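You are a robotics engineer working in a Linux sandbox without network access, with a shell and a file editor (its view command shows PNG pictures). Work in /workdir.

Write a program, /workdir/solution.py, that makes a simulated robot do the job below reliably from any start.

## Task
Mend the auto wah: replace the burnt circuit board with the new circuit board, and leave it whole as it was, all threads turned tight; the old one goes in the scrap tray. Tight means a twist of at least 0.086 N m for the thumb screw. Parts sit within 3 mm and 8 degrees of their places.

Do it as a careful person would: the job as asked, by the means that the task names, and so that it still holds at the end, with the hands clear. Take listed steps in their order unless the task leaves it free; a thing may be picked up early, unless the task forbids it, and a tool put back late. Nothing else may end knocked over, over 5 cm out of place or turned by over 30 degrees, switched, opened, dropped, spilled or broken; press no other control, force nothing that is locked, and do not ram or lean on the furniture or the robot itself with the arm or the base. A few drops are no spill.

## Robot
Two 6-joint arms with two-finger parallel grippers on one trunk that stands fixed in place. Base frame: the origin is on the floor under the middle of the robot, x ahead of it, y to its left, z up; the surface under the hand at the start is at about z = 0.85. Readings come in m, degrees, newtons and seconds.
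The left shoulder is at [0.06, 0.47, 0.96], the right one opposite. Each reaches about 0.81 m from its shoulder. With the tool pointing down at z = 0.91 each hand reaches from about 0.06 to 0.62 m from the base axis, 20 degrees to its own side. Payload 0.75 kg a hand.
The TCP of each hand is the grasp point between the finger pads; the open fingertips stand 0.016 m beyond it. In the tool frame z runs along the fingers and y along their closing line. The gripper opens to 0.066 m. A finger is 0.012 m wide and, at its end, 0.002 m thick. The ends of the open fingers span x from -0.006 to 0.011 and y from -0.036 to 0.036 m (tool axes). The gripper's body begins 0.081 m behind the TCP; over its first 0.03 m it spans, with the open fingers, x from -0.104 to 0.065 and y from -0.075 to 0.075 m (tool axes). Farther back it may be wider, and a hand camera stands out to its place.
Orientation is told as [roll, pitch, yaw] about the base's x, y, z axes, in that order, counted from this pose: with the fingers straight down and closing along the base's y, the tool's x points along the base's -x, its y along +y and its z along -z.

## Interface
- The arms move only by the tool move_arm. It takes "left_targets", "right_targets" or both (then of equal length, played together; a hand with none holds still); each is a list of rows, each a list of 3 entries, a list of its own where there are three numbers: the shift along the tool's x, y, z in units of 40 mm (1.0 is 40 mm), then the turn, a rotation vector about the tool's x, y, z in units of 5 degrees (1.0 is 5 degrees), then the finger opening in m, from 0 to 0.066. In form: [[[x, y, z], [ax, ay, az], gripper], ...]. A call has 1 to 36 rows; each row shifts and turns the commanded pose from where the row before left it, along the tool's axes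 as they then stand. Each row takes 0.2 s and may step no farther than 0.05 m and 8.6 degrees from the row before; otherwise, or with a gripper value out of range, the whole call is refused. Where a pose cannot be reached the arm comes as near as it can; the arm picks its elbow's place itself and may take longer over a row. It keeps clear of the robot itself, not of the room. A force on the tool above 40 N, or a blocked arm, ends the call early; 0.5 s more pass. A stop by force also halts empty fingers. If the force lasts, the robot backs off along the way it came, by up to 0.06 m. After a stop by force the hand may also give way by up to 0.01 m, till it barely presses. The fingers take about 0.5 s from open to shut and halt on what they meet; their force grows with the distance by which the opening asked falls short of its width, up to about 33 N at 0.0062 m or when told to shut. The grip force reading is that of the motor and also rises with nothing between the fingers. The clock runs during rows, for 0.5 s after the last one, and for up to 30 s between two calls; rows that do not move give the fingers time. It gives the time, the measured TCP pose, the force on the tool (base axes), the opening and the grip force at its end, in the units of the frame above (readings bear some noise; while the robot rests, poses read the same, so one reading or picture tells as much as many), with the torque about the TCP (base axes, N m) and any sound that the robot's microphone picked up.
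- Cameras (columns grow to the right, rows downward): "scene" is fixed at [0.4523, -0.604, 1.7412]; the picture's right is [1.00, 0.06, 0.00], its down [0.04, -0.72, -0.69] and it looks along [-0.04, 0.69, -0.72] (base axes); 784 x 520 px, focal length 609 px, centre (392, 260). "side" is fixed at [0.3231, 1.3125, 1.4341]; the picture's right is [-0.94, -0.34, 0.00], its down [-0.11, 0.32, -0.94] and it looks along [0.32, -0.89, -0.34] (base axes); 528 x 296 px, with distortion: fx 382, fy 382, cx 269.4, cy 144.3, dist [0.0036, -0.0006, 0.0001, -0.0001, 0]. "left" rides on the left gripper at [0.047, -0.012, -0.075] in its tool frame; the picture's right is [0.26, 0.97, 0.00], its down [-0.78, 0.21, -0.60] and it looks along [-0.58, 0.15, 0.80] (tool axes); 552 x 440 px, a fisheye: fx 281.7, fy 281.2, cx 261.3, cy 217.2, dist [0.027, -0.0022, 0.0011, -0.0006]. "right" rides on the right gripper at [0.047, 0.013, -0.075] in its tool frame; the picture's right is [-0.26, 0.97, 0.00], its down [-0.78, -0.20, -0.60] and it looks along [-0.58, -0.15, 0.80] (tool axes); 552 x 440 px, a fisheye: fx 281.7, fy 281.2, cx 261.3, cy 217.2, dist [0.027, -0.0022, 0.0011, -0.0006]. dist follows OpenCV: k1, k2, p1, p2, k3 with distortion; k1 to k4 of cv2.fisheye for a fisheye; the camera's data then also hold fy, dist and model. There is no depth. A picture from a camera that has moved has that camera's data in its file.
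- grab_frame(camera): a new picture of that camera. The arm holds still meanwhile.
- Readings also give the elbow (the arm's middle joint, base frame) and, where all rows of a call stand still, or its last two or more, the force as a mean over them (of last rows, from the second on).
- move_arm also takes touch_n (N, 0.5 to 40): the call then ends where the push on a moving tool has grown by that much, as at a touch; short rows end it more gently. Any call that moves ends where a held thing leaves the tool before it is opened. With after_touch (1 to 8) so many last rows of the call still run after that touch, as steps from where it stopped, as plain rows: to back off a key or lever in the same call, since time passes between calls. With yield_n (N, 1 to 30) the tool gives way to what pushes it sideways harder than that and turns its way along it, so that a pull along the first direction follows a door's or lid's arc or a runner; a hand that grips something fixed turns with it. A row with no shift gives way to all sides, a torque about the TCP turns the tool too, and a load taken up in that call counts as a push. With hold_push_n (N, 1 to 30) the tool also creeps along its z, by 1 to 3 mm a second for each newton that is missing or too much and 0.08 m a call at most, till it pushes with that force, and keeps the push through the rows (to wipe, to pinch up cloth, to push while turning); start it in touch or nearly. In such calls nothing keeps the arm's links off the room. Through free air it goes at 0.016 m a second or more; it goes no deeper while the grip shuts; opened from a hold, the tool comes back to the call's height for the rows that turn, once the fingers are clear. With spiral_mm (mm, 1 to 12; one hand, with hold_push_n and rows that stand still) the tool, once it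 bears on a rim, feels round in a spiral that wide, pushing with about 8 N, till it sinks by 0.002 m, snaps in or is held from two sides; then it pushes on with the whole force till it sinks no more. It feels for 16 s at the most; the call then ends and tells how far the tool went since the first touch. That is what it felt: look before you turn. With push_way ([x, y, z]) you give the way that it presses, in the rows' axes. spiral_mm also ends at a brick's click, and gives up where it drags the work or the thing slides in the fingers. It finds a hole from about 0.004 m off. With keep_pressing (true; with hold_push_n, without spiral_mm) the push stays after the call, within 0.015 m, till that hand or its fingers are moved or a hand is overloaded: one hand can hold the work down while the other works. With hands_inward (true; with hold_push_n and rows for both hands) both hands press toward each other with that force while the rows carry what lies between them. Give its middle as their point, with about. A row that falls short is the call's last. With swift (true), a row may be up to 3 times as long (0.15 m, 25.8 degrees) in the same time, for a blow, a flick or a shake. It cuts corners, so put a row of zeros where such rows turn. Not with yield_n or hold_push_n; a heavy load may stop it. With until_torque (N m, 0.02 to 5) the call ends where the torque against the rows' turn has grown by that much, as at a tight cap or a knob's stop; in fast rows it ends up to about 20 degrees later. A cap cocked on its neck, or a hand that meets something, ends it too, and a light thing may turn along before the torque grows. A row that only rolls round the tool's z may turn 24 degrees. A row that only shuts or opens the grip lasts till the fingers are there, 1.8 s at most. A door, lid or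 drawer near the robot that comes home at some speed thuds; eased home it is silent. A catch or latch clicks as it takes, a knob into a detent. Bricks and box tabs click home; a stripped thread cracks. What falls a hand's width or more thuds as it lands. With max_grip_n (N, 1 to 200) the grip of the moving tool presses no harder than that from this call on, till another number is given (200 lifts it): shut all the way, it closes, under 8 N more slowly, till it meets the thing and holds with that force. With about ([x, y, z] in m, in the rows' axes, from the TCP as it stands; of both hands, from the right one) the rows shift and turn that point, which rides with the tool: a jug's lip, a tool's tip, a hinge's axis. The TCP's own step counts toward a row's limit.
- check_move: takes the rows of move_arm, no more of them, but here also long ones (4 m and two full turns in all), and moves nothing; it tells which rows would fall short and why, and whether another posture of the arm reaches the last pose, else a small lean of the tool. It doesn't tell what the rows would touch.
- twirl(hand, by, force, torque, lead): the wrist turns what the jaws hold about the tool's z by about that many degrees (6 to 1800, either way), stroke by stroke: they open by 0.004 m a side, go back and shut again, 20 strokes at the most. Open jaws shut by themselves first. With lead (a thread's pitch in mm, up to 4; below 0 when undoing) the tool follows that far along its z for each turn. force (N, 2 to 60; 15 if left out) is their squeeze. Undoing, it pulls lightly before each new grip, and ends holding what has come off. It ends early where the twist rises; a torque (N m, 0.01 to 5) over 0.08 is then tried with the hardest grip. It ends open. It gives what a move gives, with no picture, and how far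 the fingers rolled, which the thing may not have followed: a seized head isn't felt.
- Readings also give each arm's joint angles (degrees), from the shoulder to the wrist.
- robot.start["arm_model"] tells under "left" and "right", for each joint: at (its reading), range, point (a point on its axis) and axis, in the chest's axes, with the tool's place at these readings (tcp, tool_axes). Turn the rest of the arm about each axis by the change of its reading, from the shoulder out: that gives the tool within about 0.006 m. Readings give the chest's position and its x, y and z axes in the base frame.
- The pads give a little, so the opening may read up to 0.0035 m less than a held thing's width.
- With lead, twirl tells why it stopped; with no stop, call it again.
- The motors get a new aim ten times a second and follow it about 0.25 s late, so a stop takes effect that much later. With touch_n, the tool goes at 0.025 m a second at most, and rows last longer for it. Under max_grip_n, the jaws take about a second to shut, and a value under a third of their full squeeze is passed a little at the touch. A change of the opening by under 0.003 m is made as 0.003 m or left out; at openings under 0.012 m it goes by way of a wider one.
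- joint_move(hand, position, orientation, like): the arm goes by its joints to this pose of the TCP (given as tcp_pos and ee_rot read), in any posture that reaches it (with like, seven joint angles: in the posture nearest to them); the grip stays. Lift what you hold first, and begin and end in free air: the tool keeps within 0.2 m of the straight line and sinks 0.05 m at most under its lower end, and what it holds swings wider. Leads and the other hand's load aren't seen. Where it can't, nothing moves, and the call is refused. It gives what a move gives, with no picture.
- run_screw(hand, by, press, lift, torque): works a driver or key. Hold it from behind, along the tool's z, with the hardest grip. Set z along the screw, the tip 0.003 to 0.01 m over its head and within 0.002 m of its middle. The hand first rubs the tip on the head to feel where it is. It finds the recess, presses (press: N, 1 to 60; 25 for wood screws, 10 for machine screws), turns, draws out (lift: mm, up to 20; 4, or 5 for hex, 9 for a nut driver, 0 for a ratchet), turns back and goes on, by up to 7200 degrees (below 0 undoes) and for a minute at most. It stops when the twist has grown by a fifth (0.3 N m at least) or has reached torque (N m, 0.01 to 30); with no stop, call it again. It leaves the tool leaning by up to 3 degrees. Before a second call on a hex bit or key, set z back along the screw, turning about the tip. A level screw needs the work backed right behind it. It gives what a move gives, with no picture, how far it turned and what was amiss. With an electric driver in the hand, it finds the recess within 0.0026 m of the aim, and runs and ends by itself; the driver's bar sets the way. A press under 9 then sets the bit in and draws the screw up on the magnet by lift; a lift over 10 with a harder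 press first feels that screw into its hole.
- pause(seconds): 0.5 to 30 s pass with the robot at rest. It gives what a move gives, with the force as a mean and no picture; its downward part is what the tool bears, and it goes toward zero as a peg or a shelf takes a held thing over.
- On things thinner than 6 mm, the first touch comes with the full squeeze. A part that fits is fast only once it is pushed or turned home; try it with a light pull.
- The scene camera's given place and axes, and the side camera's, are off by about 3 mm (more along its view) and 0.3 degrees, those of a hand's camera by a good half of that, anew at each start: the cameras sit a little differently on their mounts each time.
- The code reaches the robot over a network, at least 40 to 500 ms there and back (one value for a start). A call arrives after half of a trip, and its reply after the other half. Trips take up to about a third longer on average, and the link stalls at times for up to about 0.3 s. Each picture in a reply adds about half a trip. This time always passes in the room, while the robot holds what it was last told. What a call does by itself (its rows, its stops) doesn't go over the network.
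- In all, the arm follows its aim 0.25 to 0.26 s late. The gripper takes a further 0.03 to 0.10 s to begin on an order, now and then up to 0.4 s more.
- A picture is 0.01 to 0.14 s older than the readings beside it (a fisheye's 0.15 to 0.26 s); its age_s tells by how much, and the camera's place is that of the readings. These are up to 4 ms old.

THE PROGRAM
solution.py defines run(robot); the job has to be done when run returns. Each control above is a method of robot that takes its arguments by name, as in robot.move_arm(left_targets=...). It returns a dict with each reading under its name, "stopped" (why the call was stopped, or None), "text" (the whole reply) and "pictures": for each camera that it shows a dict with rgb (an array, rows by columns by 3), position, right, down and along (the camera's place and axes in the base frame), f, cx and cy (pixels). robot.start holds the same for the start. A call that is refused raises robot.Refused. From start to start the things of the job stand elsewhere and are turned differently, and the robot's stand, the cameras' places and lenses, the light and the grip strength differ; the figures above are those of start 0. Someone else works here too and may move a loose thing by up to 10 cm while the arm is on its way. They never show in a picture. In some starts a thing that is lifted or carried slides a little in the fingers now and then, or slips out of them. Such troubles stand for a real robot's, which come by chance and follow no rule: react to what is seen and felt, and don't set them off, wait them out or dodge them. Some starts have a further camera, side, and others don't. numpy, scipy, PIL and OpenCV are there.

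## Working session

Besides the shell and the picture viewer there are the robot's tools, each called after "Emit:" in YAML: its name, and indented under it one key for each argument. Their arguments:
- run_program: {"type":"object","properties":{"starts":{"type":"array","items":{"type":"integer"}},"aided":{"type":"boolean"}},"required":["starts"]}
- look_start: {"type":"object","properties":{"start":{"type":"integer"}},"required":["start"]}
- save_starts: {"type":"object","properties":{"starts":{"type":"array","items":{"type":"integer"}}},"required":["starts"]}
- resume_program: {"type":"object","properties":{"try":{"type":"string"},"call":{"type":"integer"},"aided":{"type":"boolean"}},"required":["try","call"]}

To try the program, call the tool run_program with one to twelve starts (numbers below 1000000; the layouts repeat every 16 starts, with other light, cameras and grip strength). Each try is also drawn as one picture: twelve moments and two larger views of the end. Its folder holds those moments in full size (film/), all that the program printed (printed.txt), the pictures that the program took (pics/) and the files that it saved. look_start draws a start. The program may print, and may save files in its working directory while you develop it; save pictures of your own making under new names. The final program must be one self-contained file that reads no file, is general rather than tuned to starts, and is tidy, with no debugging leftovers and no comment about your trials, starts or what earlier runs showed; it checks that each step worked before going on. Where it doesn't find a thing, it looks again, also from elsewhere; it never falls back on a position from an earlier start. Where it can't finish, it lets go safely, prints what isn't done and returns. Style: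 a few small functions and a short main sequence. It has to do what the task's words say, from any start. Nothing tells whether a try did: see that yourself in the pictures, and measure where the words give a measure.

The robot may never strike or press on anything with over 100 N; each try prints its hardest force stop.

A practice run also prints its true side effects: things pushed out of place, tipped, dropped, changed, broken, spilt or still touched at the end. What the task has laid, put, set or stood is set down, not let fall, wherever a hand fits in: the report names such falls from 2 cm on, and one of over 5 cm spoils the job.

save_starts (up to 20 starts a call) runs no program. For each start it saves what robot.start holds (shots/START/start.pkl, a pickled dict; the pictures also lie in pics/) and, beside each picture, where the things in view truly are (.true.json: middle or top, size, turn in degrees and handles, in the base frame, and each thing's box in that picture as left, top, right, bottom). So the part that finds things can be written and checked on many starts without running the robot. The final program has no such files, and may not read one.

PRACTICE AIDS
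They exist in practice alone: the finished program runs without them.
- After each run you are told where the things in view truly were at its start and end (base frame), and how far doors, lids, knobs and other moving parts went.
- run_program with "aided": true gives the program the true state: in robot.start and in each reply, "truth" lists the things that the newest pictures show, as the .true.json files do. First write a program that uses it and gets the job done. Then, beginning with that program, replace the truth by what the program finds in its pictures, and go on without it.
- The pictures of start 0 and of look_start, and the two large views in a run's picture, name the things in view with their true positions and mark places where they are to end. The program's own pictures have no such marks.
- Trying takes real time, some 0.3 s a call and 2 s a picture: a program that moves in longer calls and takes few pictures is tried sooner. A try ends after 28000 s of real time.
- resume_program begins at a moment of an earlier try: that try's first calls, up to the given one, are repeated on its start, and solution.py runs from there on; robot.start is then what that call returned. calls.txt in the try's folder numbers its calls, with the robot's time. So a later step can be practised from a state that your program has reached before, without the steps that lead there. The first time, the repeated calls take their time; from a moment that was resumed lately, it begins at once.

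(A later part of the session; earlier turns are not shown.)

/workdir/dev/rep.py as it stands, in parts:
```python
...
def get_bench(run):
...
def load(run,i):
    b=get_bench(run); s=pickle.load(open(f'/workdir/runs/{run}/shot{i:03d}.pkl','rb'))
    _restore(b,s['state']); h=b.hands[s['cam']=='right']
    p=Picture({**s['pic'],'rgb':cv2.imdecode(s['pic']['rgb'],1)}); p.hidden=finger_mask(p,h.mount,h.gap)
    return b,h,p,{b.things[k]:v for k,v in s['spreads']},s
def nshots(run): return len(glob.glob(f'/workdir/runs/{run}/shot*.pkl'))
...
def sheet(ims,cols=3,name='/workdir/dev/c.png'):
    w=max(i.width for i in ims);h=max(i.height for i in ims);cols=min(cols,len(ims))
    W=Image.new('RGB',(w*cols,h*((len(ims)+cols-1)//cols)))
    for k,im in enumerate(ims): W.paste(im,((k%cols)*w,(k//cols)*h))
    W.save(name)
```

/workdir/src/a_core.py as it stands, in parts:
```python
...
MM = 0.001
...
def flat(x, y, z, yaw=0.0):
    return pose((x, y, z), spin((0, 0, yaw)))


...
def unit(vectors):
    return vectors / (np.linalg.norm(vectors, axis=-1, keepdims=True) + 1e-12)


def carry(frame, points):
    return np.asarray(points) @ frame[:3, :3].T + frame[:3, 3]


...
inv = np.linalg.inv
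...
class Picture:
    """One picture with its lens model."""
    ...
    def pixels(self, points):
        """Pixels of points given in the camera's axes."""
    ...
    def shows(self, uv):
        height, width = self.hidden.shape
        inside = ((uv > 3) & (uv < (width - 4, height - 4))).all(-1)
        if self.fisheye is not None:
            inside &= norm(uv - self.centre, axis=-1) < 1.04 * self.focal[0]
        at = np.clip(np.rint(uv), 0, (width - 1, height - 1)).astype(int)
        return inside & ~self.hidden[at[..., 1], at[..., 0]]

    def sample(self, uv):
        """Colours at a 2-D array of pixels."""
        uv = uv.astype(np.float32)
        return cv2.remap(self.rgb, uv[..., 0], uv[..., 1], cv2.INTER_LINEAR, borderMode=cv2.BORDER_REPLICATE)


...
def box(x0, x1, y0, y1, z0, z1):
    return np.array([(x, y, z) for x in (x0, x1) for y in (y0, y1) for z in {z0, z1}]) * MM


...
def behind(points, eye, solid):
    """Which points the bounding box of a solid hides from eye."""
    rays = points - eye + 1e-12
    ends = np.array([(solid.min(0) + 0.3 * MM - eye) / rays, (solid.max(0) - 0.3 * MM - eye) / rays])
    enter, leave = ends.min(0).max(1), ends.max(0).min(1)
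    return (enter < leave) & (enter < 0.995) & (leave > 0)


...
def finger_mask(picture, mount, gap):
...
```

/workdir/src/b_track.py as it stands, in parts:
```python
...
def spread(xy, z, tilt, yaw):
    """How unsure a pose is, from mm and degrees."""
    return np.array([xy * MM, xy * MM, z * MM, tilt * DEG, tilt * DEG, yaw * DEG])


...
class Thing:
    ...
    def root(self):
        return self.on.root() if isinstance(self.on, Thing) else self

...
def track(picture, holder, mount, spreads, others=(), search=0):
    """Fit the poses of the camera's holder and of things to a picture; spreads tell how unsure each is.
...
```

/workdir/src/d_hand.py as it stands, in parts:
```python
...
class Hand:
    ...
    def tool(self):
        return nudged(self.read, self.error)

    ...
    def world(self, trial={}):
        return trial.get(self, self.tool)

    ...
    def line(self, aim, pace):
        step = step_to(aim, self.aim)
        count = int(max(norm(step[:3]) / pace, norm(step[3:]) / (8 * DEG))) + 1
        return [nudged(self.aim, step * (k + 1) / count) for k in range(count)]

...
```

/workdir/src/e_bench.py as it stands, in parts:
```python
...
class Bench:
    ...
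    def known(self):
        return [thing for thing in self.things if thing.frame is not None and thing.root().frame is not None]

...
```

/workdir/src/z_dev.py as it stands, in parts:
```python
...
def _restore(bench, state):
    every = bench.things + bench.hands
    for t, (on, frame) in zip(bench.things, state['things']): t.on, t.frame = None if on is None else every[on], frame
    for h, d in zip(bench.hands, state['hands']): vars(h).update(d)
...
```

View /workdir/dev/c.png

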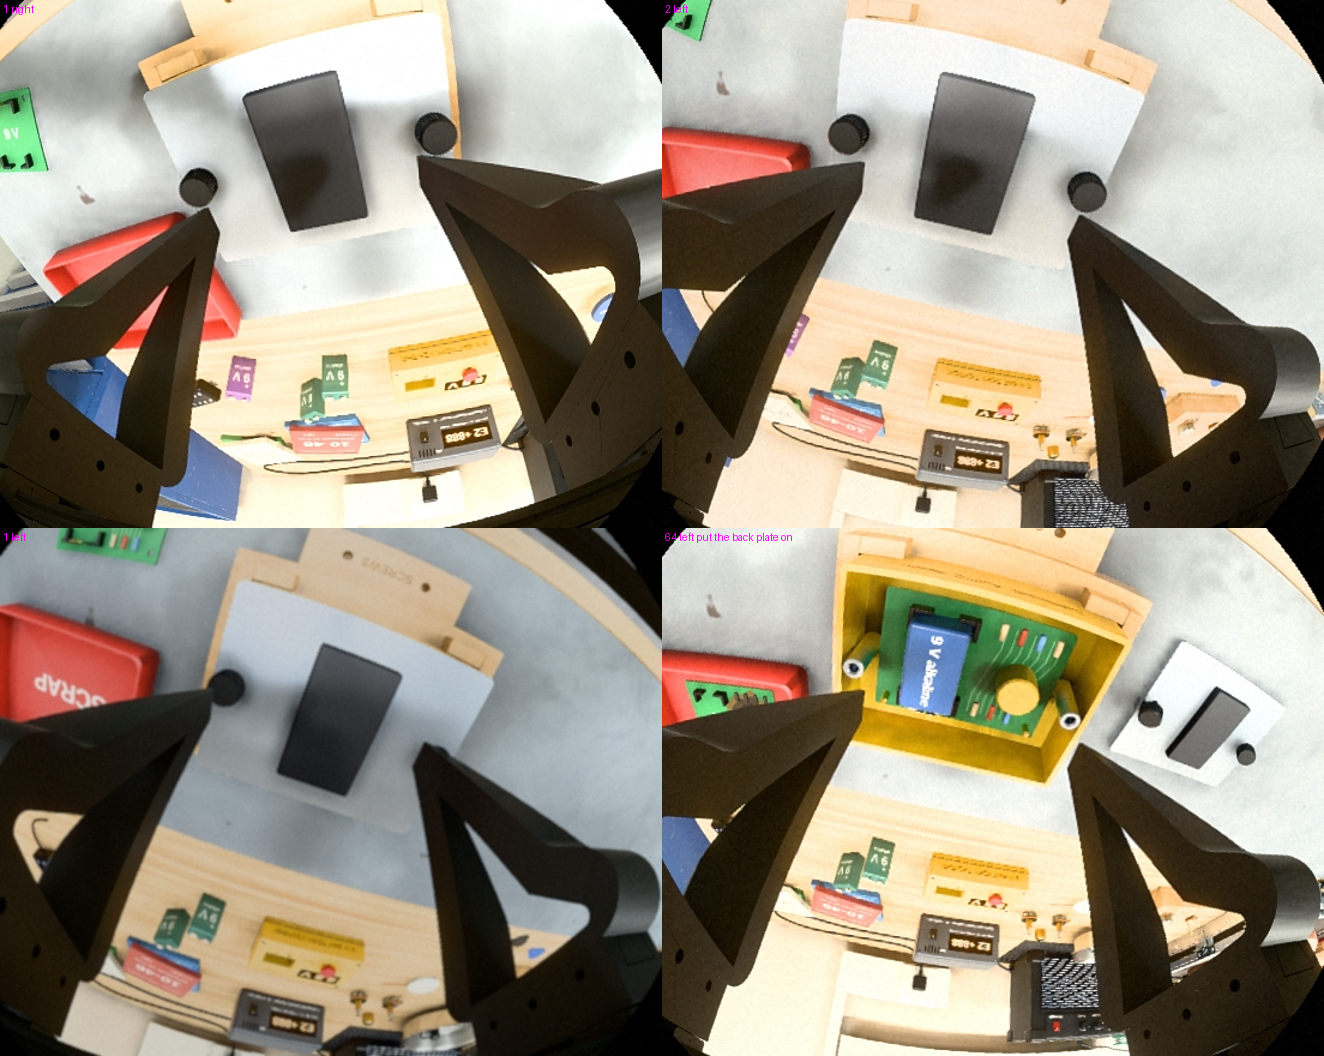

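```bash
cd /workdir && cat dev/lib.py; cat > dev/rack.py <<'E'
exec(open('/workdir/dev/rep.py').read())
ims=[]
cands=[]
for run in ['019_start%d'%k for k in (0,2,3,5,6,9,10,11,13,15)]:
    for i in range(1,nshots(run)+1):
        s=pickle.load(open(f'/workdir/runs/{run}/shot{i:03d}.pkl','rb'))
        if not s['spreads']: continue
        b=get_bench(run); _restore(b,s['state']); h=b.hands[s['cam']=='right']
        if b.case.frame is None or not h.error.any(): continue
        p=Picture({**s['pic'],'rgb':np.zeros((440,552,3),np.uint8)}); p.hidden=finger_mask(p,h.mount,h.gap)
        cam=h.tool@h.mount
        pts=carry(b.case.world(),[(-0.095,y,-0.035) for y in (-0.03,0,0.03)])
        uv=p.pixels(carry(inv(cam),pts))
        if p.shows(uv).all(): cands.append((run,i,carry(inv(b.case.world()),cam[:3,3]).round(3),uv[1].round()))
for c in cands: print(*c)
pickle.dump(cands,open('dev/rackc.pkl','wb'))
E
python3 dev/rack.py | awk '{print}' | wc -l; python3 - <<'E'
import pickle
c=pickle.load(open('/workdir/dev/rackc.pkl','rb'))
for x in c[::max(1,len(c)//50)]: print(*x)
E
```

```text
import glob,pickle,json,sys,time
exec(''.join(open(f).read() for f in sorted(glob.glob('/workdir/src/[a-z]_*.py'))))
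import geo
126
019_start0 14 [ 0.045 -0.071  0.093] [251. 284.]
019_start0 16 [ 0.045 -0.07   0.092] [251. 286.]
019_start0 18 [ 0.045 -0.071  0.092] [252. 285.]
019_start0 20 [ 0.045 -0.071  0.094] [250. 284.]
019_start0 22 [ 0.046 -0.071  0.093] [249. 287.]
019_start2 33 [ 0.012 -0.021  0.138] [408. 122.]
019_start2 35 [ 0.011 -0.021  0.074] [461. 164.]
019_start2 39 [ 0.031 -0.037  0.086] [432. 162.]
019_start2 46 [ 0.035 -0.038  0.088] [425. 163.]
019_start2 49 [ 0.034 -0.037  0.096] [419. 157.]
019_start2 57 [-0.071 -0.188  0.136] [342. 262.]
019_start2 78 [-0.109 -0.153  0.143] [455. 132.]
019_start3 16 [ 0.043 -0.069  0.097] [261. 280.]
019_start3 18 [ 0.042 -0.069  0.097] [258. 283.]
019_start3 20 [ 0.043 -0.07   0.098] [258. 281.]
019_start3 22 [ 0.043 -0.069  0.102] [259. 273.]
019_start5 16 [ 0.027 -0.013  0.093] [ 83. 174.]
019_start5 18 [ 0.028 -0.014  0.099] [ 86. 172.]
019_start5 20 [ 0.029 -0.012  0.099] [ 85. 174.]
019_start5 22 [ 0.029 -0.012  0.1  ] [ 90. 174.]
019_start6 16 [ 0.029 -0.014  0.099] [ 88. 171.]
019_start6 18 [ 0.029 -0.015  0.099] [ 87. 170.]
019_start6 20 [ 0.029 -0.014  0.098] [ 84. 172.]
019_start6 22 [ 0.029 -0.013  0.1  ] [ 85. 171.]
019_start6 76 [0.026 0.01  0.105] [437. 159.]
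019_start6 78 [0.024 0.008 0.1  ] [442. 159.]
019_start6 80 [0.025 0.008 0.097] [443. 163.]
019_start9 35 [ 0.085 -0.192  0.079] [258. 404.]
019_start9 41 [ 0.083 -0.192  0.086] [258. 403.]
019_start9 44 [ 0.015 -0.02   0.139] [409. 123.]
019_start9 46 [-0.074 -0.204  0.142] [234. 281.]
019_start9 48 [ 0.013 -0.019  0.101] [437. 140.]
019_start9 50 [-0.056 -0.2    0.057] [241. 362.]
019_start9 52 [-0.056 -0.202  0.039] [241. 383.]
019_start9 55 [ 0.014 -0.02   0.085] [449. 154.]
019_start9 57 [ 0.013 -0.019  0.106] [429. 139.]
019_start9 74 [-0.105 -0.166  0.142] [471. 135.]
019_start9 86 [-0.106 -0.168  0.142] [471. 138.]
019_start9 98 [-0.105 -0.165  0.143] [470. 135.]
019_start10 18 [ 0.028 -0.014  0.103] [ 89. 170.]
019_start10 21 [ 0.029 -0.013  0.101] [ 88. 171.]
019_start10 23 [ 0.029 -0.013  0.106] [ 91. 173.]
019_start10 117 [0.031 0.013 0.101] [438. 173.]
019_start10 123 [0.031 0.014 0.102] [438. 173.]
019_start10 129 [0.031 0.014 0.099] [438. 176.]
019_start11 37 [ 0.048 -0.066  0.099] [238. 280.]
019_start11 64 [ 0.012 -0.009  0.1  ] [435. 152.]
019_start11 76 [ 0.014 -0.017  0.143] [410. 117.]
019_start11 83 [ 0.014 -0.023  0.098] [435. 144.]
019_start11 85 [ 0.012 -0.031  0.079] [457. 152.]
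019_start11 87 [ 0.011 -0.034  0.067] [470. 165.]
019_start13 16 [ 0.031 -0.012  0.096] [ 87. 181.]
019_start13 18 [ 0.031 -0.013  0.096] [ 82. 182.]
019_start13 20 [ 0.032 -0.011  0.102] [ 90. 181.]
019_start13 22 [ 0.031 -0.011  0.102] [ 89. 179.]
019_start15 16 [ 0.045 -0.071  0.1  ] [252. 280.]
019_start15 18 [ 0.044 -0.072  0.099] [254. 280.]
019_start15 20 [ 0.045 -0.072  0.103] [253. 278.]
019_start15 22 [ 0.044 -0.073  0.098] [253. 282.]
019_start15 43 [0.01  0.015 0.15 ] [397. 118.]
019_start15 45 [-0.057 -0.132  0.149] [271. 277.]
019_start15 47 [-0.06  -0.16   0.044] [275. 410.]
019_start15 50 [0.009 0.    0.093] [442. 163.]
```

```bash
cd /workdir && cat > dev/rack2.py <<'E'
exec(open('/workdir/dev/rep.py').read())
z=float(sys.argv[1])*MM
ims=[]
for a in sys.argv[2:]:
    r,i=a.split(':'); run='019_start'+r; i=int(i)
    b,h,p,sp,s=load(run,i)
    b.look=None
    doubt=spread(3,2,0.5,2)
    poses=track(p,h,h.mount,{h:doubt,**sp},b.known(),20)
    cam=poses[h]@h.mount
    xs=np.arange(-135,-30,0.25)*MM; ys=np.arange(-75,75,0.25)*MM
    g=np.stack(np.meshgrid(xs,ys,[z],indexing='ij'),-1)[:,:,0]
    uv=p.pixels(carry(inv(cam)@b.case.world(),g))
    v=cv2.remap(p.data['rgb'],uv[...,0].astype('f'),uv[...,1].astype('f'),cv2.INTER_CUBIC)
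    im=Image.fromarray(v);D=ImageDraw.Draw(im)
    for x in range(-130,-30,10): D.line([0,(x+135)*4,8,(x+135)*4],fill=(255,0,0)); D.text((10,(x+135)*4-5),str(x),fill=(255,0,0))
    for y in range(-70,75,10): D.line([(y+75)*4,0,(y+75)*4,8],fill=(255,0,0)); D.text(((y+75)*4-5,10),str(y),fill=(255,0,0))
    D.text((250,400),a+' '+str(carry(inv(b.case.world()),cam[:3,3]).round(3)),fill=(0,0,255))
    ims.append(im)
sheet(ims,2)
E
python3 dev/rack2.py -35 0:14 2:33 2:57 6:16 6:76 9:1
```

```text
(no output)
```

View /workdir/dev/c.png

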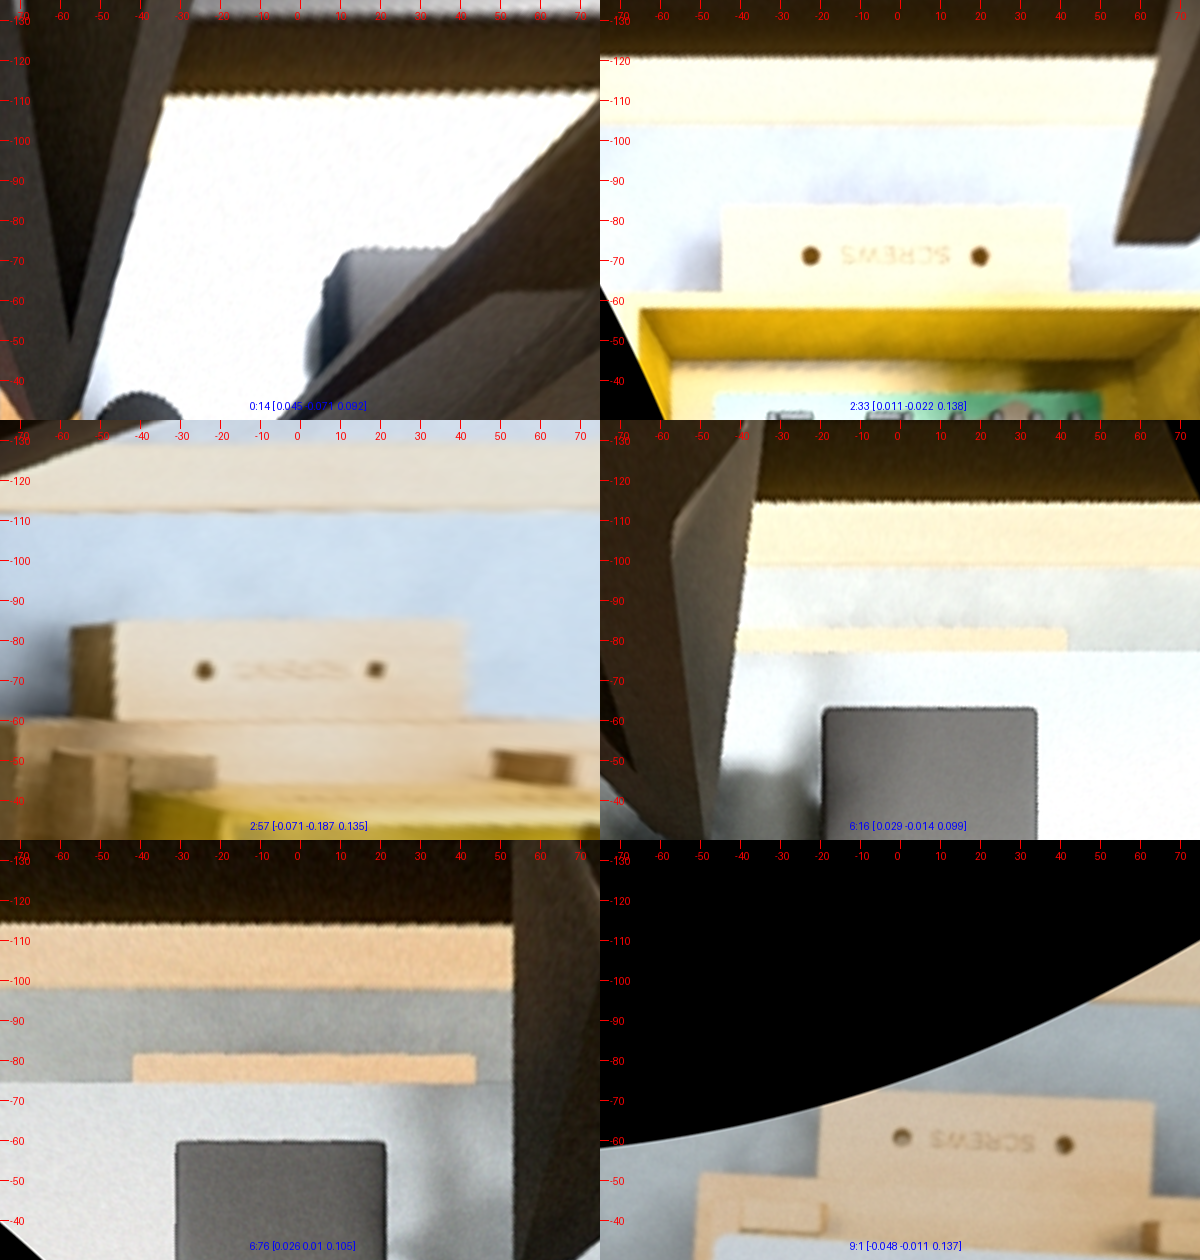

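```bash
cd /workdir && cat > dev/rack3.py <<'E'
exec(open('/workdir/dev/rep.py').read())
obs=[]
for run in ['019_start%d'%k for k in (0,2,3,5,6,9,10,11,13,15)]:
  for i in range(1,nshots(run)+1):
    s=pickle.load(open(f'/workdir/runs/{run}/shot{i:03d}.pkl','rb'))
    if not s['spreads']: continue
    b=get_bench(run); _restore(b,s['state']); h=b.hands[s['cam']=='right']
    if b.case.frame is None or not h.error.any(): continue
    if not any(b.things[k].root() is b.case for k,_ in s['spreads']) or b.load(h): continue
    eye=carry(inv(b.case.world()),(h.tool@h.mount)[:3,3])
    holes=np.array([(-0.072,y,-0.035) for y in (-0.022,0.022)])
    if behind(holes,eye,box(-50,50,-62,62,-50,3)).any(): continue
    b,h,p,sp,s=load(run,i)
    if not p.shows(p.pixels(carry(inv(h.tool@h.mount)@b.case.world(),holes))).all(): continue
    poses=track(p,h,h.mount,{h:spread(3,2,0.5,2),**sp},b.known(),20)
    cam=inv(b.case.world())@poses[h]@h.mount
    row=[]
    for hole in holes:
        xs=np.arange(-7,7.1,0.2)*MM
        g=np.stack(np.meshgrid(xs,xs,[0],indexing='ij'),-1)[:,:,0]+hole
        v=p.sample(p.pixels(carry(inv(cam),g)))[...,2]
        bg=np.median(v); d=bg-v
        if d.max()<40: break
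        m=d>d.max()/2
        n,lab=cv2.connectedComponents(m.astype('u1')); m=lab==lab.flat[d.argmax()]
        row.append((g[m].mean(0),2*np.sqrt(m.sum()*0.04/np.pi)))
    if len(row)==2:
        obs.append((run,i,cam[:3,3],row)); print(run,i,(cam[:3,3]/MM).round(),[( (c[:2]/MM).round(1),round(d,1)) for c,d in row])
pickle.dump(obs,open('dev/racko.pkl','wb'))
for k in (0,1):
    A=0;B=0
    for _,_,e,row in obs:
        if not 3<row[k][1]<6.5: continue
        d=unit(row[k][0]-e); P=np.eye(3)-np.outer(d,d); A=A+P;B=B+P@e
    print(np.linalg.solve(A,B)/MM)
E
python3 dev/rack3.py | tail -50
```

```text
019_start0 12 [-48. -63. 138.] [(array([-73.7, -22.7]), np.float64(4.2)), (array([-73.5,  19.6]), np.float64(4.4))]
019_start0 13 [-49. -63. 111.] [(array([-73.5, -23. ]), np.float64(4.4)), (array([-73.5,  19.1]), np.float64(4.4))]
019_start2 13 [-48. -62. 142.] [(array([-74. , -22.7]), np.float64(4.2)), (array([-73.9,  19.6]), np.float64(4.4))]
019_start2 14 [-50. -64. 112.] [(array([-73.8, -23.5]), np.float64(4.5)), (array([-73.9,  18.5]), np.float64(4.5))]
019_start2 33 [ 11. -22. 138.] [(array([-71.1, -22.4]), np.float64(4.3)), (array([-71. ,  19.9]), np.float64(4.2))]
019_start3 14 [-43. -65. 142.] [(array([-74.5, -24.1]), np.float64(4.5)), (array([-74.4,  18.2]), np.float64(4.6))]
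019_start3 15 [-43. -64. 109.] [(array([-74.5, -24.6]), np.float64(4.7)), (array([-74.3,  17.4]), np.float64(4.7))]
019_start6 36 [-17. -31. 141.] [(array([-72.7, -22.1]), np.float64(4.6)), (array([-72.6,  20.2]), np.float64(4.5))]
019_start6 37 [-13. -27.  91.] [(array([-71.4, -22. ]), np.float64(4.7)), (array([-71.5,  19.6]), np.float64(4.6))]
019_start6 43 [-14. -54. 134.] [(array([-72. , -22.9]), np.float64(4.6)), (array([-72.1,  19.3]), np.float64(4.5))]
019_start9 14 [-48. -60. 140.] [(array([-74. , -22.9]), np.float64(4.0)), (array([-73.8,  19.2]), np.float64(4.2))]
019_start9 15 [-45. -64. 108.] [(array([-74. , -23.6]), np.float64(4.3)), (array([-73.8,  18.3]), np.float64(4.3))]
019_start9 37 [ 19.   7. 149.] [(array([-71. , -21.1]), np.float64(4.1)), (array([-70.9,  21.3]), np.float64(4.0))]
019_start9 44 [ 11. -22. 138.] [(array([-71. , -22.7]), np.float64(4.1)), (array([-71. ,  19.6]), np.float64(4.1))]
019_start9 47 [ 13. -21. 135.] [(array([-71. , -22.6]), np.float64(4.1)), (array([-70.9,  19.7]), np.float64(4.0))]
019_start9 125 [-46. -61. 141.] [(array([-72.6, -24.1]), np.float64(4.1)), (array([-72.5,  17.9]), np.float64(4.1))]
019_start9 126 [-45. -66. 113.] [(array([-72.7, -24.8]), np.float64(4.3)), (array([-72.7,  17.1]), np.float64(4.3))]
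019_start11 27 [-48. -65. 144.] [(array([-74.6, -23.6]), np.float64(4.4)), (array([-74.6,  18.7]), np.float64(4.6))]
019_start11 28 [-48. -65. 113.] [(array([-74.4, -24.2]), np.float64(4.6)), (array([-74.5,  17.9]), np.float64(4.7))]
019_start11 41 [-48. -66. 141.] [(array([-74.3, -23.5]), np.float64(4.3)), (array([-74.5,  18.8]), np.float64(4.6))]
019_start11 42 [-49. -63. 118.] [(array([-74.2, -23.9]), np.float64(4.5)), (array([-74.5,  18.2]), np.float64(4.7))]
019_start11 63 [ 13.  -1. 141.] [(array([-70.9, -22. ]), np.float64(4.5)), (array([-70.9,  20.2]), np.float64(4.4))]
019_start11 76 [ 15. -17. 143.] [(array([-70.8, -22.4]), np.float64(4.5)), (array([-70.8,  19.8]), np.float64(4.4))]
019_start11 143 [-47. -62. 146.] [(array([-75.1, -22.7]), np.float64(4.4)), (array([-75.1,  19.6]), np.float64(4.6))]
019_start11 144 [-50. -65. 119.] [(array([-75.2, -23.2]), np.float64(4.6)), (array([-75.2,  18.9]), np.float64(4.7))]
019_start15 14 [-47. -60. 139.] [(array([-74.7, -22.8]), np.float64(4.1)), (array([-74.6,  19.5]), np.float64(4.0))]
019_start15 15 [-47. -62. 105.] [(array([-74.6, -23.3]), np.float64(4.2)), (array([-74.6,  18.6]), np.float64(4.2))]
019_start15 43 [ 10.  15. 149.] [(array([-72.7, -21.5]), np.float64(4.0)), (array([-72.7,  21. ]), np.float64(4.0))]
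019_start15 44 [ 12.   0. 108.] [(array([-71.6, -21.8]), np.float64(4.2)), (array([-71.6,  20.3]), np.float64(4.1))]
019_start15 52 [ 11.  -0. 115.] [(array([-71.9, -21.7]), np.float64(4.1)), (array([-71.9,  20.4]), np.float64(4.1))]
[-74.9391 -22.1127 -41.4076]
[-74.9367  21.7174 -41.4622]
```

```bash
cd /workdir && for k in 13 15; do echo == $k; grep -n -B14 -A9 "TROUBLE.*left the tool" runs/019_start$k/log.txt | cut -c1-230; done; echo; echo == 2; grep -n -A75 "STEP put the battery back" runs/019_start2/log.txt | grep -v "  miss" | cut -c1-230
```

```text
== 13
302-   miss [-1.6  1.4  0.7  0.1  0.1 -0. ] bias [-0.4 -1.   4.6 -0.1 -0.6  0.1] 
303-   LOOK 70 #405 left [-5.1  1.9  1.8 -2.1 -0.3  2. ] board 0.94 [467.5, 134.5, 850.0] [0.0, 0.0, 0.2]
304-   miss [-1.3  0.5 -2.6  0.4  0.3 -0.2] bias [-0.9 -0.9  3.3  0.  -0.5  0. ] 
305-   miss [ 1.5 -0.6 -1.6  0.5 -0.1  0.2] bias [-0.2 -1.2  2.7  0.2 -0.5  0.1] 
306-   LOOK 71 #409 left [-4.7  2.2  1.6 -2.2 -0.4  2.3] board 0.92 [467.5, 134.5, 850.0] [0.0, 0.0, 0.2]
307-   miss [ 1.5 -1.6  1.   0.1 -0.3 -0. ] bias [ 0.4 -1.9  3.   0.1 -0.5  0. ] 
308-   miss [ 0.9 -1.4  0.5  0.1 -0.1  0.1] bias [ 0.8 -2.5  3.2  0.1 -0.5  0.1] 
309-   miss [ 0.4 -0.7  0.3  0.2 -0.   0.1] bias [ 0.9 -2.7  3.3  0.1 -0.4  0.1] 
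310-   miss [-0.6  1.1 -1.3  0.4 -0.2 -0.1] bias [ 0.7 -2.3  2.9  0.1 -0.4  0. ] 
311-   LOOK 72 #415 left [-4.6  1.9  1.4 -2.2 -0.5  2.3] board 0.87 [467.5, 134.5, 850.0] [0.0, 0.0, 0.2]
312-   miss [-0.1  0.1 -0.3  0.  -0.4  0.1] bias [ 0.7 -2.3  2.8  0.1 -0.4  0.1] 
313-#417 gripped left t=654.1 tool [0.4672 0.1619 0.872 ] [1.1, -2.2, 87.8] F [-7.3, 6.0, -0.3] T [-0.1, -0.25, -0.02] gap 0.0186 33.0 
314-   miss [-0.3  0.1  3.7 -0.4 -0.4 -0. ] bias [ 0.6 -2.2  4.8 -0.1 -0.6  0.1] 
315-#419 send left t=658.2 tool [0.4677 0.162  0.9069] [1.7, -2.8, 87.6] F [4.2, -1.7, 2.4] T [0.21, 0.18, 0.03] gap 0.0 25.4 stopped in row 3 (left hand): the held thing left the tool; the commanded pose is now the measured one
316:!!! TROUBLE the left hand was stopped: stopped in row 3 (left hand): the held thing left the tool; the commanded pose is now the measured one #419 t=658
317-   TRUE new circuit board [0.41, -0.029, 0.893] -90.0 0 [0.884, 0.902]
318-   TRUE blue battery [0.379, -0.289, 0.858] -89.0 0 [0.85, 0.867]
319-   TRUE back plate [0.344, 0.116, 0.857] 2.0 0 [0.85, 0.864]
320-   TRUE thumb screw [0.292, 0.115, 0.861] 114.0 0 [0.85, 0.872]
321-   TRUE thumb screw [0.394, 0.114, 0.86] 119.0 28 [0.845, 0.875]
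322-   TRUE burnt circuit board [0.47, 0.134, 0.859] -91.0 0 [0.85, 0.868]
323-   TRUE wah pedal case [0.41, -0.03, 0.883] -90.0 0 [0.858, 0.908]
324-   miss [-1.5  1.3 -3.9  0.4  1.  -0.1] bias [ 0.1 -1.8  2.6  0.1  0.1  0.1] 
325-   miss [-1.   1.3 -2.3  0.1  0.2 -0.2] bias [-0.2 -1.2  1.6  0.1  0.1 -0. ] 
== 15
257-   miss [ 0.6  0.2  8.4 -0.8 -0.3 -0.1] bias [-0.3 -2.4  1.8 -0.5 -0.3  0.1] 
258-   miss [-0.3  0.5  1.9 -0.1  0.3  0.1] bias [-0.4 -2.3  2.6 -0.4 -0.3  0.1] 
259-   LOOK 64 #347 left [-0.9 -0.7  0.8  1.3 -0.2 -3. ] case 0.88 [408.1, 67.3, 908.0] [0.0, 0.0, 0.1]
260-   miss [-0.1  0.8 -0.4  0.2  0.   0. ] bias [-0.4 -2.1  2.5 -0.4 -0.3  0.1] 
261-   miss [ 0.1 -0.1  3.1 -0.1 -0.  -0. ] bias [-0.4 -2.1  4.1 -0.4 -0.3  0.1] 
262-   LOOK 65 #352 left [-0.9 -0.6  0.4  1.1  0.1 -3. ] plate 0.98 [407.2, 241.7, 853.0] [0.0, 0.0, -0.0]
263-   miss [ 1.1 -0.8 -2.9  0.3 -0.2  0. ] bias [-0.  -2.4  2.6 -0.3 -0.3  0.1] 
264-   miss [ 0.9 -0.1 -1.1  0.3 -0.3  0. ] bias [ 0.3 -2.5  2.3 -0.3 -0.4  0.1] 
265-   LOOK 66 #356 left [-0.7 -0.5  0.7  0.9  0.2 -3.2] plate 0.96 [407.2, 241.7, 853.0] [0.0, 0.0, -0.0]
266-   miss [ 0.9 -0.7 -1.2 -0.   0.1  0.2] bias [ 0.6 -2.7  1.8 -0.3 -0.3  0.2] 
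267-   LOOK 67 #359 left [-0.4 -0.7  0.8  0.9  0.3 -3.2] plate 0.94 [407.2, 241.7, 853.0] [0.0, 0.0, -0.0]
268-   miss [ 0.3 -0.2 -0.3  0.1  0.2  0. ] bias [ 0.7 -2.7  1.7 -0.3 -0.3  0.2] 
269-#361 gripped left t=518.0 tool [0.4087 0.2417 0.8744] [-1.1, -0.4, 3.1] F [4.9, -3.4, 0.4] T [0.24, 0.01, -0.05] gap 0.0352 32.7 
270-#362 send left t=520.5 tool [0.4079 0.2418 0.8867] [-1.1, -0.1, 3.3] F [-0.4, 0.9, 0.4] T [0.03, 0.0, -0.01] gap 0.0 24.4 stopped in row 7 (left hand): the held thing left the tool; the commanded pose is now the measured one
271:!!! TROUBLE the left hand was stopped: stopped in row 7 (left hand): the held thing left the tool; the commanded pose is now the measured one #362 t=520
272-   TRUE new circuit board [0.411, 0.07, 0.893] -90.0 0 [0.884, 0.902]
273-   TRUE blue battery [0.411, 0.054, 0.894] -90.0 0 [0.886, 0.903]
274-   TRUE back plate [0.405, 0.248, 0.857] -90.0 0 [0.85, 0.864]
275-   TRUE thumb screw [0.403, 0.3, 0.86] 26.0 23 [0.846, 0.875]
276-   TRUE thumb screw [0.402, 0.197, 0.86] 27.0 27 [0.846, 0.874]
277-   TRUE burnt circuit board [0.462, -0.145, 0.863] -84.0 0 [0.854, 0.872]
278-   TRUE wah pedal case [0.411, 0.07, 0.883] -90.0 0 [0.858, 0.908]
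279-   miss [-0.6  2.5 -3.6  0.8  0.9 -0.6] bias [ 0.6 -1.6 -0.2  0.1  0.3 -0.1] 
280-   miss [-1.9  1.4  0.5 -0.1 -0.1  0.1] bias [-0.3 -1.  -0.1  0.1  0.2 -0.1] 

== 2
243:=== STEP put the battery back #336 t=603
244-   PLAN battery left yaw 0 lean 0 to new board [ 0.     -0.016   0.0016] 0 cost 0.00
247-   LOOK 64 #342 left [ 0.3 -0.4  1.1 -0.1  0.7 -6.9] board 0.83 [0.1, -0.3, -24.0] [0.0, 0.0, 0.3] | case 0.88 [360.3, 119.0, 908.0] [0.0, 0.0, 0.4]
249-   LOOK 65 #345 left [ 0.2 -0.9  0.5 -0.   0.4 -6.8] board 0.77 [0.2, -0.3, -24.0] [0.0, 0.0, 0.3] | case 0.88 [360.3, 119.0, 908.0] [0.0, 0.0, 0.4]
252-   LOOK 66 #350 left [ 0.3 -0.9 -1.6 -0.1  0.4 -6.8] battery 1.00 [463.2, 264.1, 850.0] [0.0, 0.0, 0.1]
255-   LOOK 67 #354 left [-1.  -0.7  1.4 -0.1  0.3 -6.8] battery 1.00 [463.2, 264.1, 850.0] [0.0, 0.0, 0.1]
257-   LOOK 68 #357 left [-1.1 -0.8  2.1 -0.   0.3 -6.9] battery 0.85 [463.2, 264.1, 850.0] [0.0, 0.0, 0.1]
263-#363 gripped left t=646.6 tool [0.4654 0.2635 0.8715] [0.0, -0.5, 6.8] F [-0.8, 0.3, 0.1] T [-0.2, -0.24, 0.08] gap 0.0252 31.6 
267-   SHOT 69 #369 left
268-   load battery 0.85 [-2.8, 0.2, -21.1] [0.7, 0.2, 0.3] [0.85]
270-   lowered to [ 0.3  1.3  2.3  0.2 -0.4 -0.1]
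271-   load battery 1.00 [-3.0, 0.1, -20.3] [0.3, 0.2, 0.1] [1.0]
272-   LOOK 70 #372 left [ 0.4 -0.7  0.4  0.   0.3 -6.8] board 0.80 [0.2, -0.2, -24.0] [0.0, 0.0, 0.5] | case 0.87 [360.3, 119.0, 908.0] [0.0, 0.0, 0.4]
274-   lowered to [-0.2  2.1  2.2 -0.1 -0.4 -0.2]
275-   load battery 0.96 [-3.0, -0.1, -20.2] [0.0, 0.4, 0.0] [0.96]
276-   LOOK 71 #375 left [ 0.4 -0.9  0.3  0.1  0.3 -6.7] board 0.83 [0.2, -0.1, -24.0] [0.0, 0.0, 0.5] | case 0.86 [360.3, 119.0, 908.0] [0.0, 0.0, 0.4]
282-   pressed to [ 1.6 -2.   5.5 -1.  -0.5 -0.8]
283-   load battery 1.00 [-3.0, -0.2, -20.2] [-0.4, 0.1, -0.2] [1.0]
284-   LOOK 72 #383 left [ 0.3 -0.5  0.6  0.1  0.3 -6.7] board 0.83 [0.0, -0.4, -24.0] [0.0, 0.0, 0.9] | case 0.83 [360.3, 119.0, 908.0] [0.0, 0.0, 0.4]
285-   rubbed to [ 2.2 -1.6  5.6 -1.3 -0.8 -1.3]
286-   TRUE blue battery [0.362, 0.103, 0.9] -90.0 1 [0.89, 0.909]
287-   TRUE wah pedal case [0.36, 0.12, 0.883] -90.0 0 [0.858, 0.908]
288-   load battery 1.00 [-2.9, -0.3, -20.0] [-0.6, -0.8, -0.5] [1.0]
289-   LOOK 73 #387 left [ 0.3 -0.4  0.6  0.   0.3 -6.8] board 0.86 [0.0, -0.4, -24.0] [0.0, 0.0, 0.8] | case 0.84 [360.3, 119.0, 908.0] [0.0, 0.0, 0.4]
290-   rubbed to [ 2.2 -1.6  5.3 -1.6 -1.7 -1.5]
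291-   TRUE blue battery [0.362, 0.103, 0.899] -90.0 3 [0.89, 0.909]
292-   TRUE wah pedal case [0.36, 0.12, 0.883] -90.0 0 [0.858, 0.908]
293-!!! TROUBLE the battery doesn't go home #388 t=694
294-   TRUE new circuit board [0.36, 0.12, 0.893] -89.0 0 [0.884, 0.902]
295-   TRUE blue battery [0.362, 0.103, 0.899] -90.0 3 [0.89, 0.909]
296-   TRUE back plate [0.361, 0.294, 0.857] -90.0 0 [0.85, 0.864]
297-   TRUE thumb screw [0.361, 0.345, 0.861] 24.0 0 [0.85, 0.872]
298-   TRUE thumb screw [0.361, 0.243, 0.861] 24.0 0 [0.85, 0.872]
299-   TRUE burnt circuit board [0.453, -0.094, 0.863] 4.0 0 [0.854, 0.872]
300-   TRUE wah pedal case [0.36, 0.12, 0.883] -90.0 0 [0.858, 0.908]
301-   TRUE scrap tray [0.453, -0.093, 0.864] -86.0 0 [0.85, 0.878]
304-   SHOT 74 #395 left
305-   load battery 0.96 [-3.0, -0.5, -20.5] [-1.0, -0.4, -0.8] [0.96]
310-#399 down left t=713.4 tool [ 0.3029 -0.0215  0.871 ] [0.9, -0.3, 7.2] F [-0.9, 2.1, 9.6] T [0.09, 0.46, 0.02] gap 0.0252 31.9 
313-   LOOK 75 #404 left [ 0.3 -0.4  0.7  0.   0.2 -6.7] battery 1.00 [300.5, -21.5, 850.0] [0.0, 0.0, 0.3]
314-   TRUE blue battery [0.3, -0.02, 0.858] -90.0 0 [0.85, 0.867]
315-   TRUE wah pedal case [0.36, 0.12, 0.883] -90.0 0 [0.858, 0.908]
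316-   PLAN battery left yaw 0 lean 0 to new board [ 0.     -0.016   0.0016] 0 cost 0.00
```

```bash
cd /workdir && sed -n '316,360p' runs/019_start2/log.txt | grep -v "  miss" | cut -c1-230; cat > dev/hist.py <<'E'
import sys,pickle,glob,numpy as np
run=sys.argv[1]; name=sys.argv[2]; a,b=(int(x) for x in sys.argv[3].split('-')) if len(sys.argv)>3 else (0,999)
last=None
for f in sorted(glob.glob(f'/workdir/runs/{run}/shot*.pkl')):
    if not a<=int(f[-7:-4])<=b: continue
    s=pickle.load(open(f,'rb'))
    line=' | '.join('%s y%d t%d %s'%(t['centre'],t['yaw'],t['tilt'],t['foot_top_z']) for t in s['truth'] or [] if name in t['name'] and 'centre' in t)
    if line!=last: print('  ',f[-7:-4],'#%d'%s['call'],s['tag'][:18],line)
    last=line
E
python3 dev/hist.py 019_start2 "blue batt" 70-99; python3 dev/show.py 019_start2 71-79 0.8 3
```

```text
   PLAN battery left yaw 0 lean 0 to new board [ 0.     -0.016   0.0016] 0 cost 0.00
   LOOK 76 #410 left [-0.1 -0.9  0.8 -0.1  0.4 -6.9] board 0.82 [0.0, -0.2, -24.0] [0.0, 0.0, 0.7] | case 0.86 [360.3, 119.0, 908.0] [0.0, 0.0, 0.4]
   LOOK 77 #413 left [-0.  -0.8  0.6 -0.   0.2 -6.9] board 0.77 [0.1, -0.3, -24.0] [0.0, 0.0, 0.7] | case 0.86 [360.3, 119.0, 908.0] [0.0, 0.0, 0.4]
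   LOOK 78 #418 left [ 0.  -0.8 -1.9 -0.1  0.2 -6.9] battery 1.00 [299.3, -22.7, 850.0] [0.0, 0.0, 0.1]
   LOOK 79 #422 left [ 0.  -0.8 -1.9 -0.1  0.2 -6.9] battery 0.00 [299.3, -22.7, 850.0] [0.0, 0.0, 0.1]
   LOOK 80 #424 left [ 0.  -0.8 -1.9 -0.1  0.2 -6.9] battery 0.00 [299.3, -22.7, 850.0] [0.0, 0.0, 0.1]
   LOOK 81 #428 left [ 0.  -0.8 -1.9 -0.1  0.2 -6.9] battery 0.00 [299.3, -22.7, 850.0] [0.0, 0.0, 0.1]
   LOOK 82 #430 left [ 0.  -0.8 -1.9 -0.1  0.2 -6.9] battery 0.00 [299.3, -22.7, 850.0] [0.0, 0.0, 0.1]
!!! TROUBLE the battery has shifted #430 t=752
   TRUE new circuit board [0.36, 0.12, 0.893] -89.0 0 [0.884, 0.902]
   TRUE blue battery [0.253, 0.024, 0.858] -91.0 0 [0.85, 0.867]
   TRUE back plate [0.361, 0.294, 0.857] -90.0 0 [0.85, 0.864]
   TRUE thumb screw [0.361, 0.345, 0.861] 24.0 0 [0.85, 0.872]
   TRUE thumb screw [0.361, 0.243, 0.861] 24.0 0 [0.85, 0.872]
   TRUE burnt circuit board [0.453, -0.094, 0.863] 4.0 0 [0.854, 0.872]
   TRUE wah pedal case [0.36, 0.12, 0.883] -90.0 0 [0.858, 0.908]
   TRUE scrap tray [0.453, -0.093, 0.864] -86.0 0 [0.85, 0.878]
   PLAN battery left yaw 0 lean 0 to new board [ 0.     -0.016   0.0016] 0 cost 0.00
   LOOK 83 #436 left [-0.1 -1.   0.7  0.   0.3 -6.9] board 0.83 [0.0, -0.3, -24.0] [0.0, 0.0, 0.6] | case 0.93 [360.3, 119.0, 908.0] [0.0, 0.0, 0.4]
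   LOOK 84 #439 left [ 0.1 -0.7  0.6 -0.   0.2 -6.9] board 0.81 [0.1, -0.4, -24.0] [0.0, 0.0, 0.6] | case 0.86 [360.3, 119.0, 908.0] [0.0, 0.0, 0.4]
   LOOK 85 #444 left [ 0.1 -0.7  0.6 -0.   0.2 -6.9] battery 0.00 [299.3, -22.7, 850.0] [0.0, 0.0, 0.1]
   SHOT 86 #447 left
   070 #372 put the battery ba [0.361, 0.105, 0.923] y-90 t1 [0.914, 0.932]
   071 #375 put the battery ba [0.36, 0.106, 0.905] y-90 t0 [0.897, 0.914]
   072 #383 put the battery ba [0.362, 0.103, 0.9] y-90 t1 [0.89, 0.909]
   073 #387 put the battery ba [0.362, 0.103, 0.899] y-90 t3 [0.89, 0.909]
   074 #395 put the battery ba [0.299, -0.018, 0.963] y-91 t1 [0.954, 0.973]
   075 #404 put the battery ba [0.3, -0.02, 0.858] y-90 t0 [0.85, 0.867]
   079 #422 put the battery ba [0.253, 0.024, 0.858] y-91 t0 [0.85, 0.867]
```

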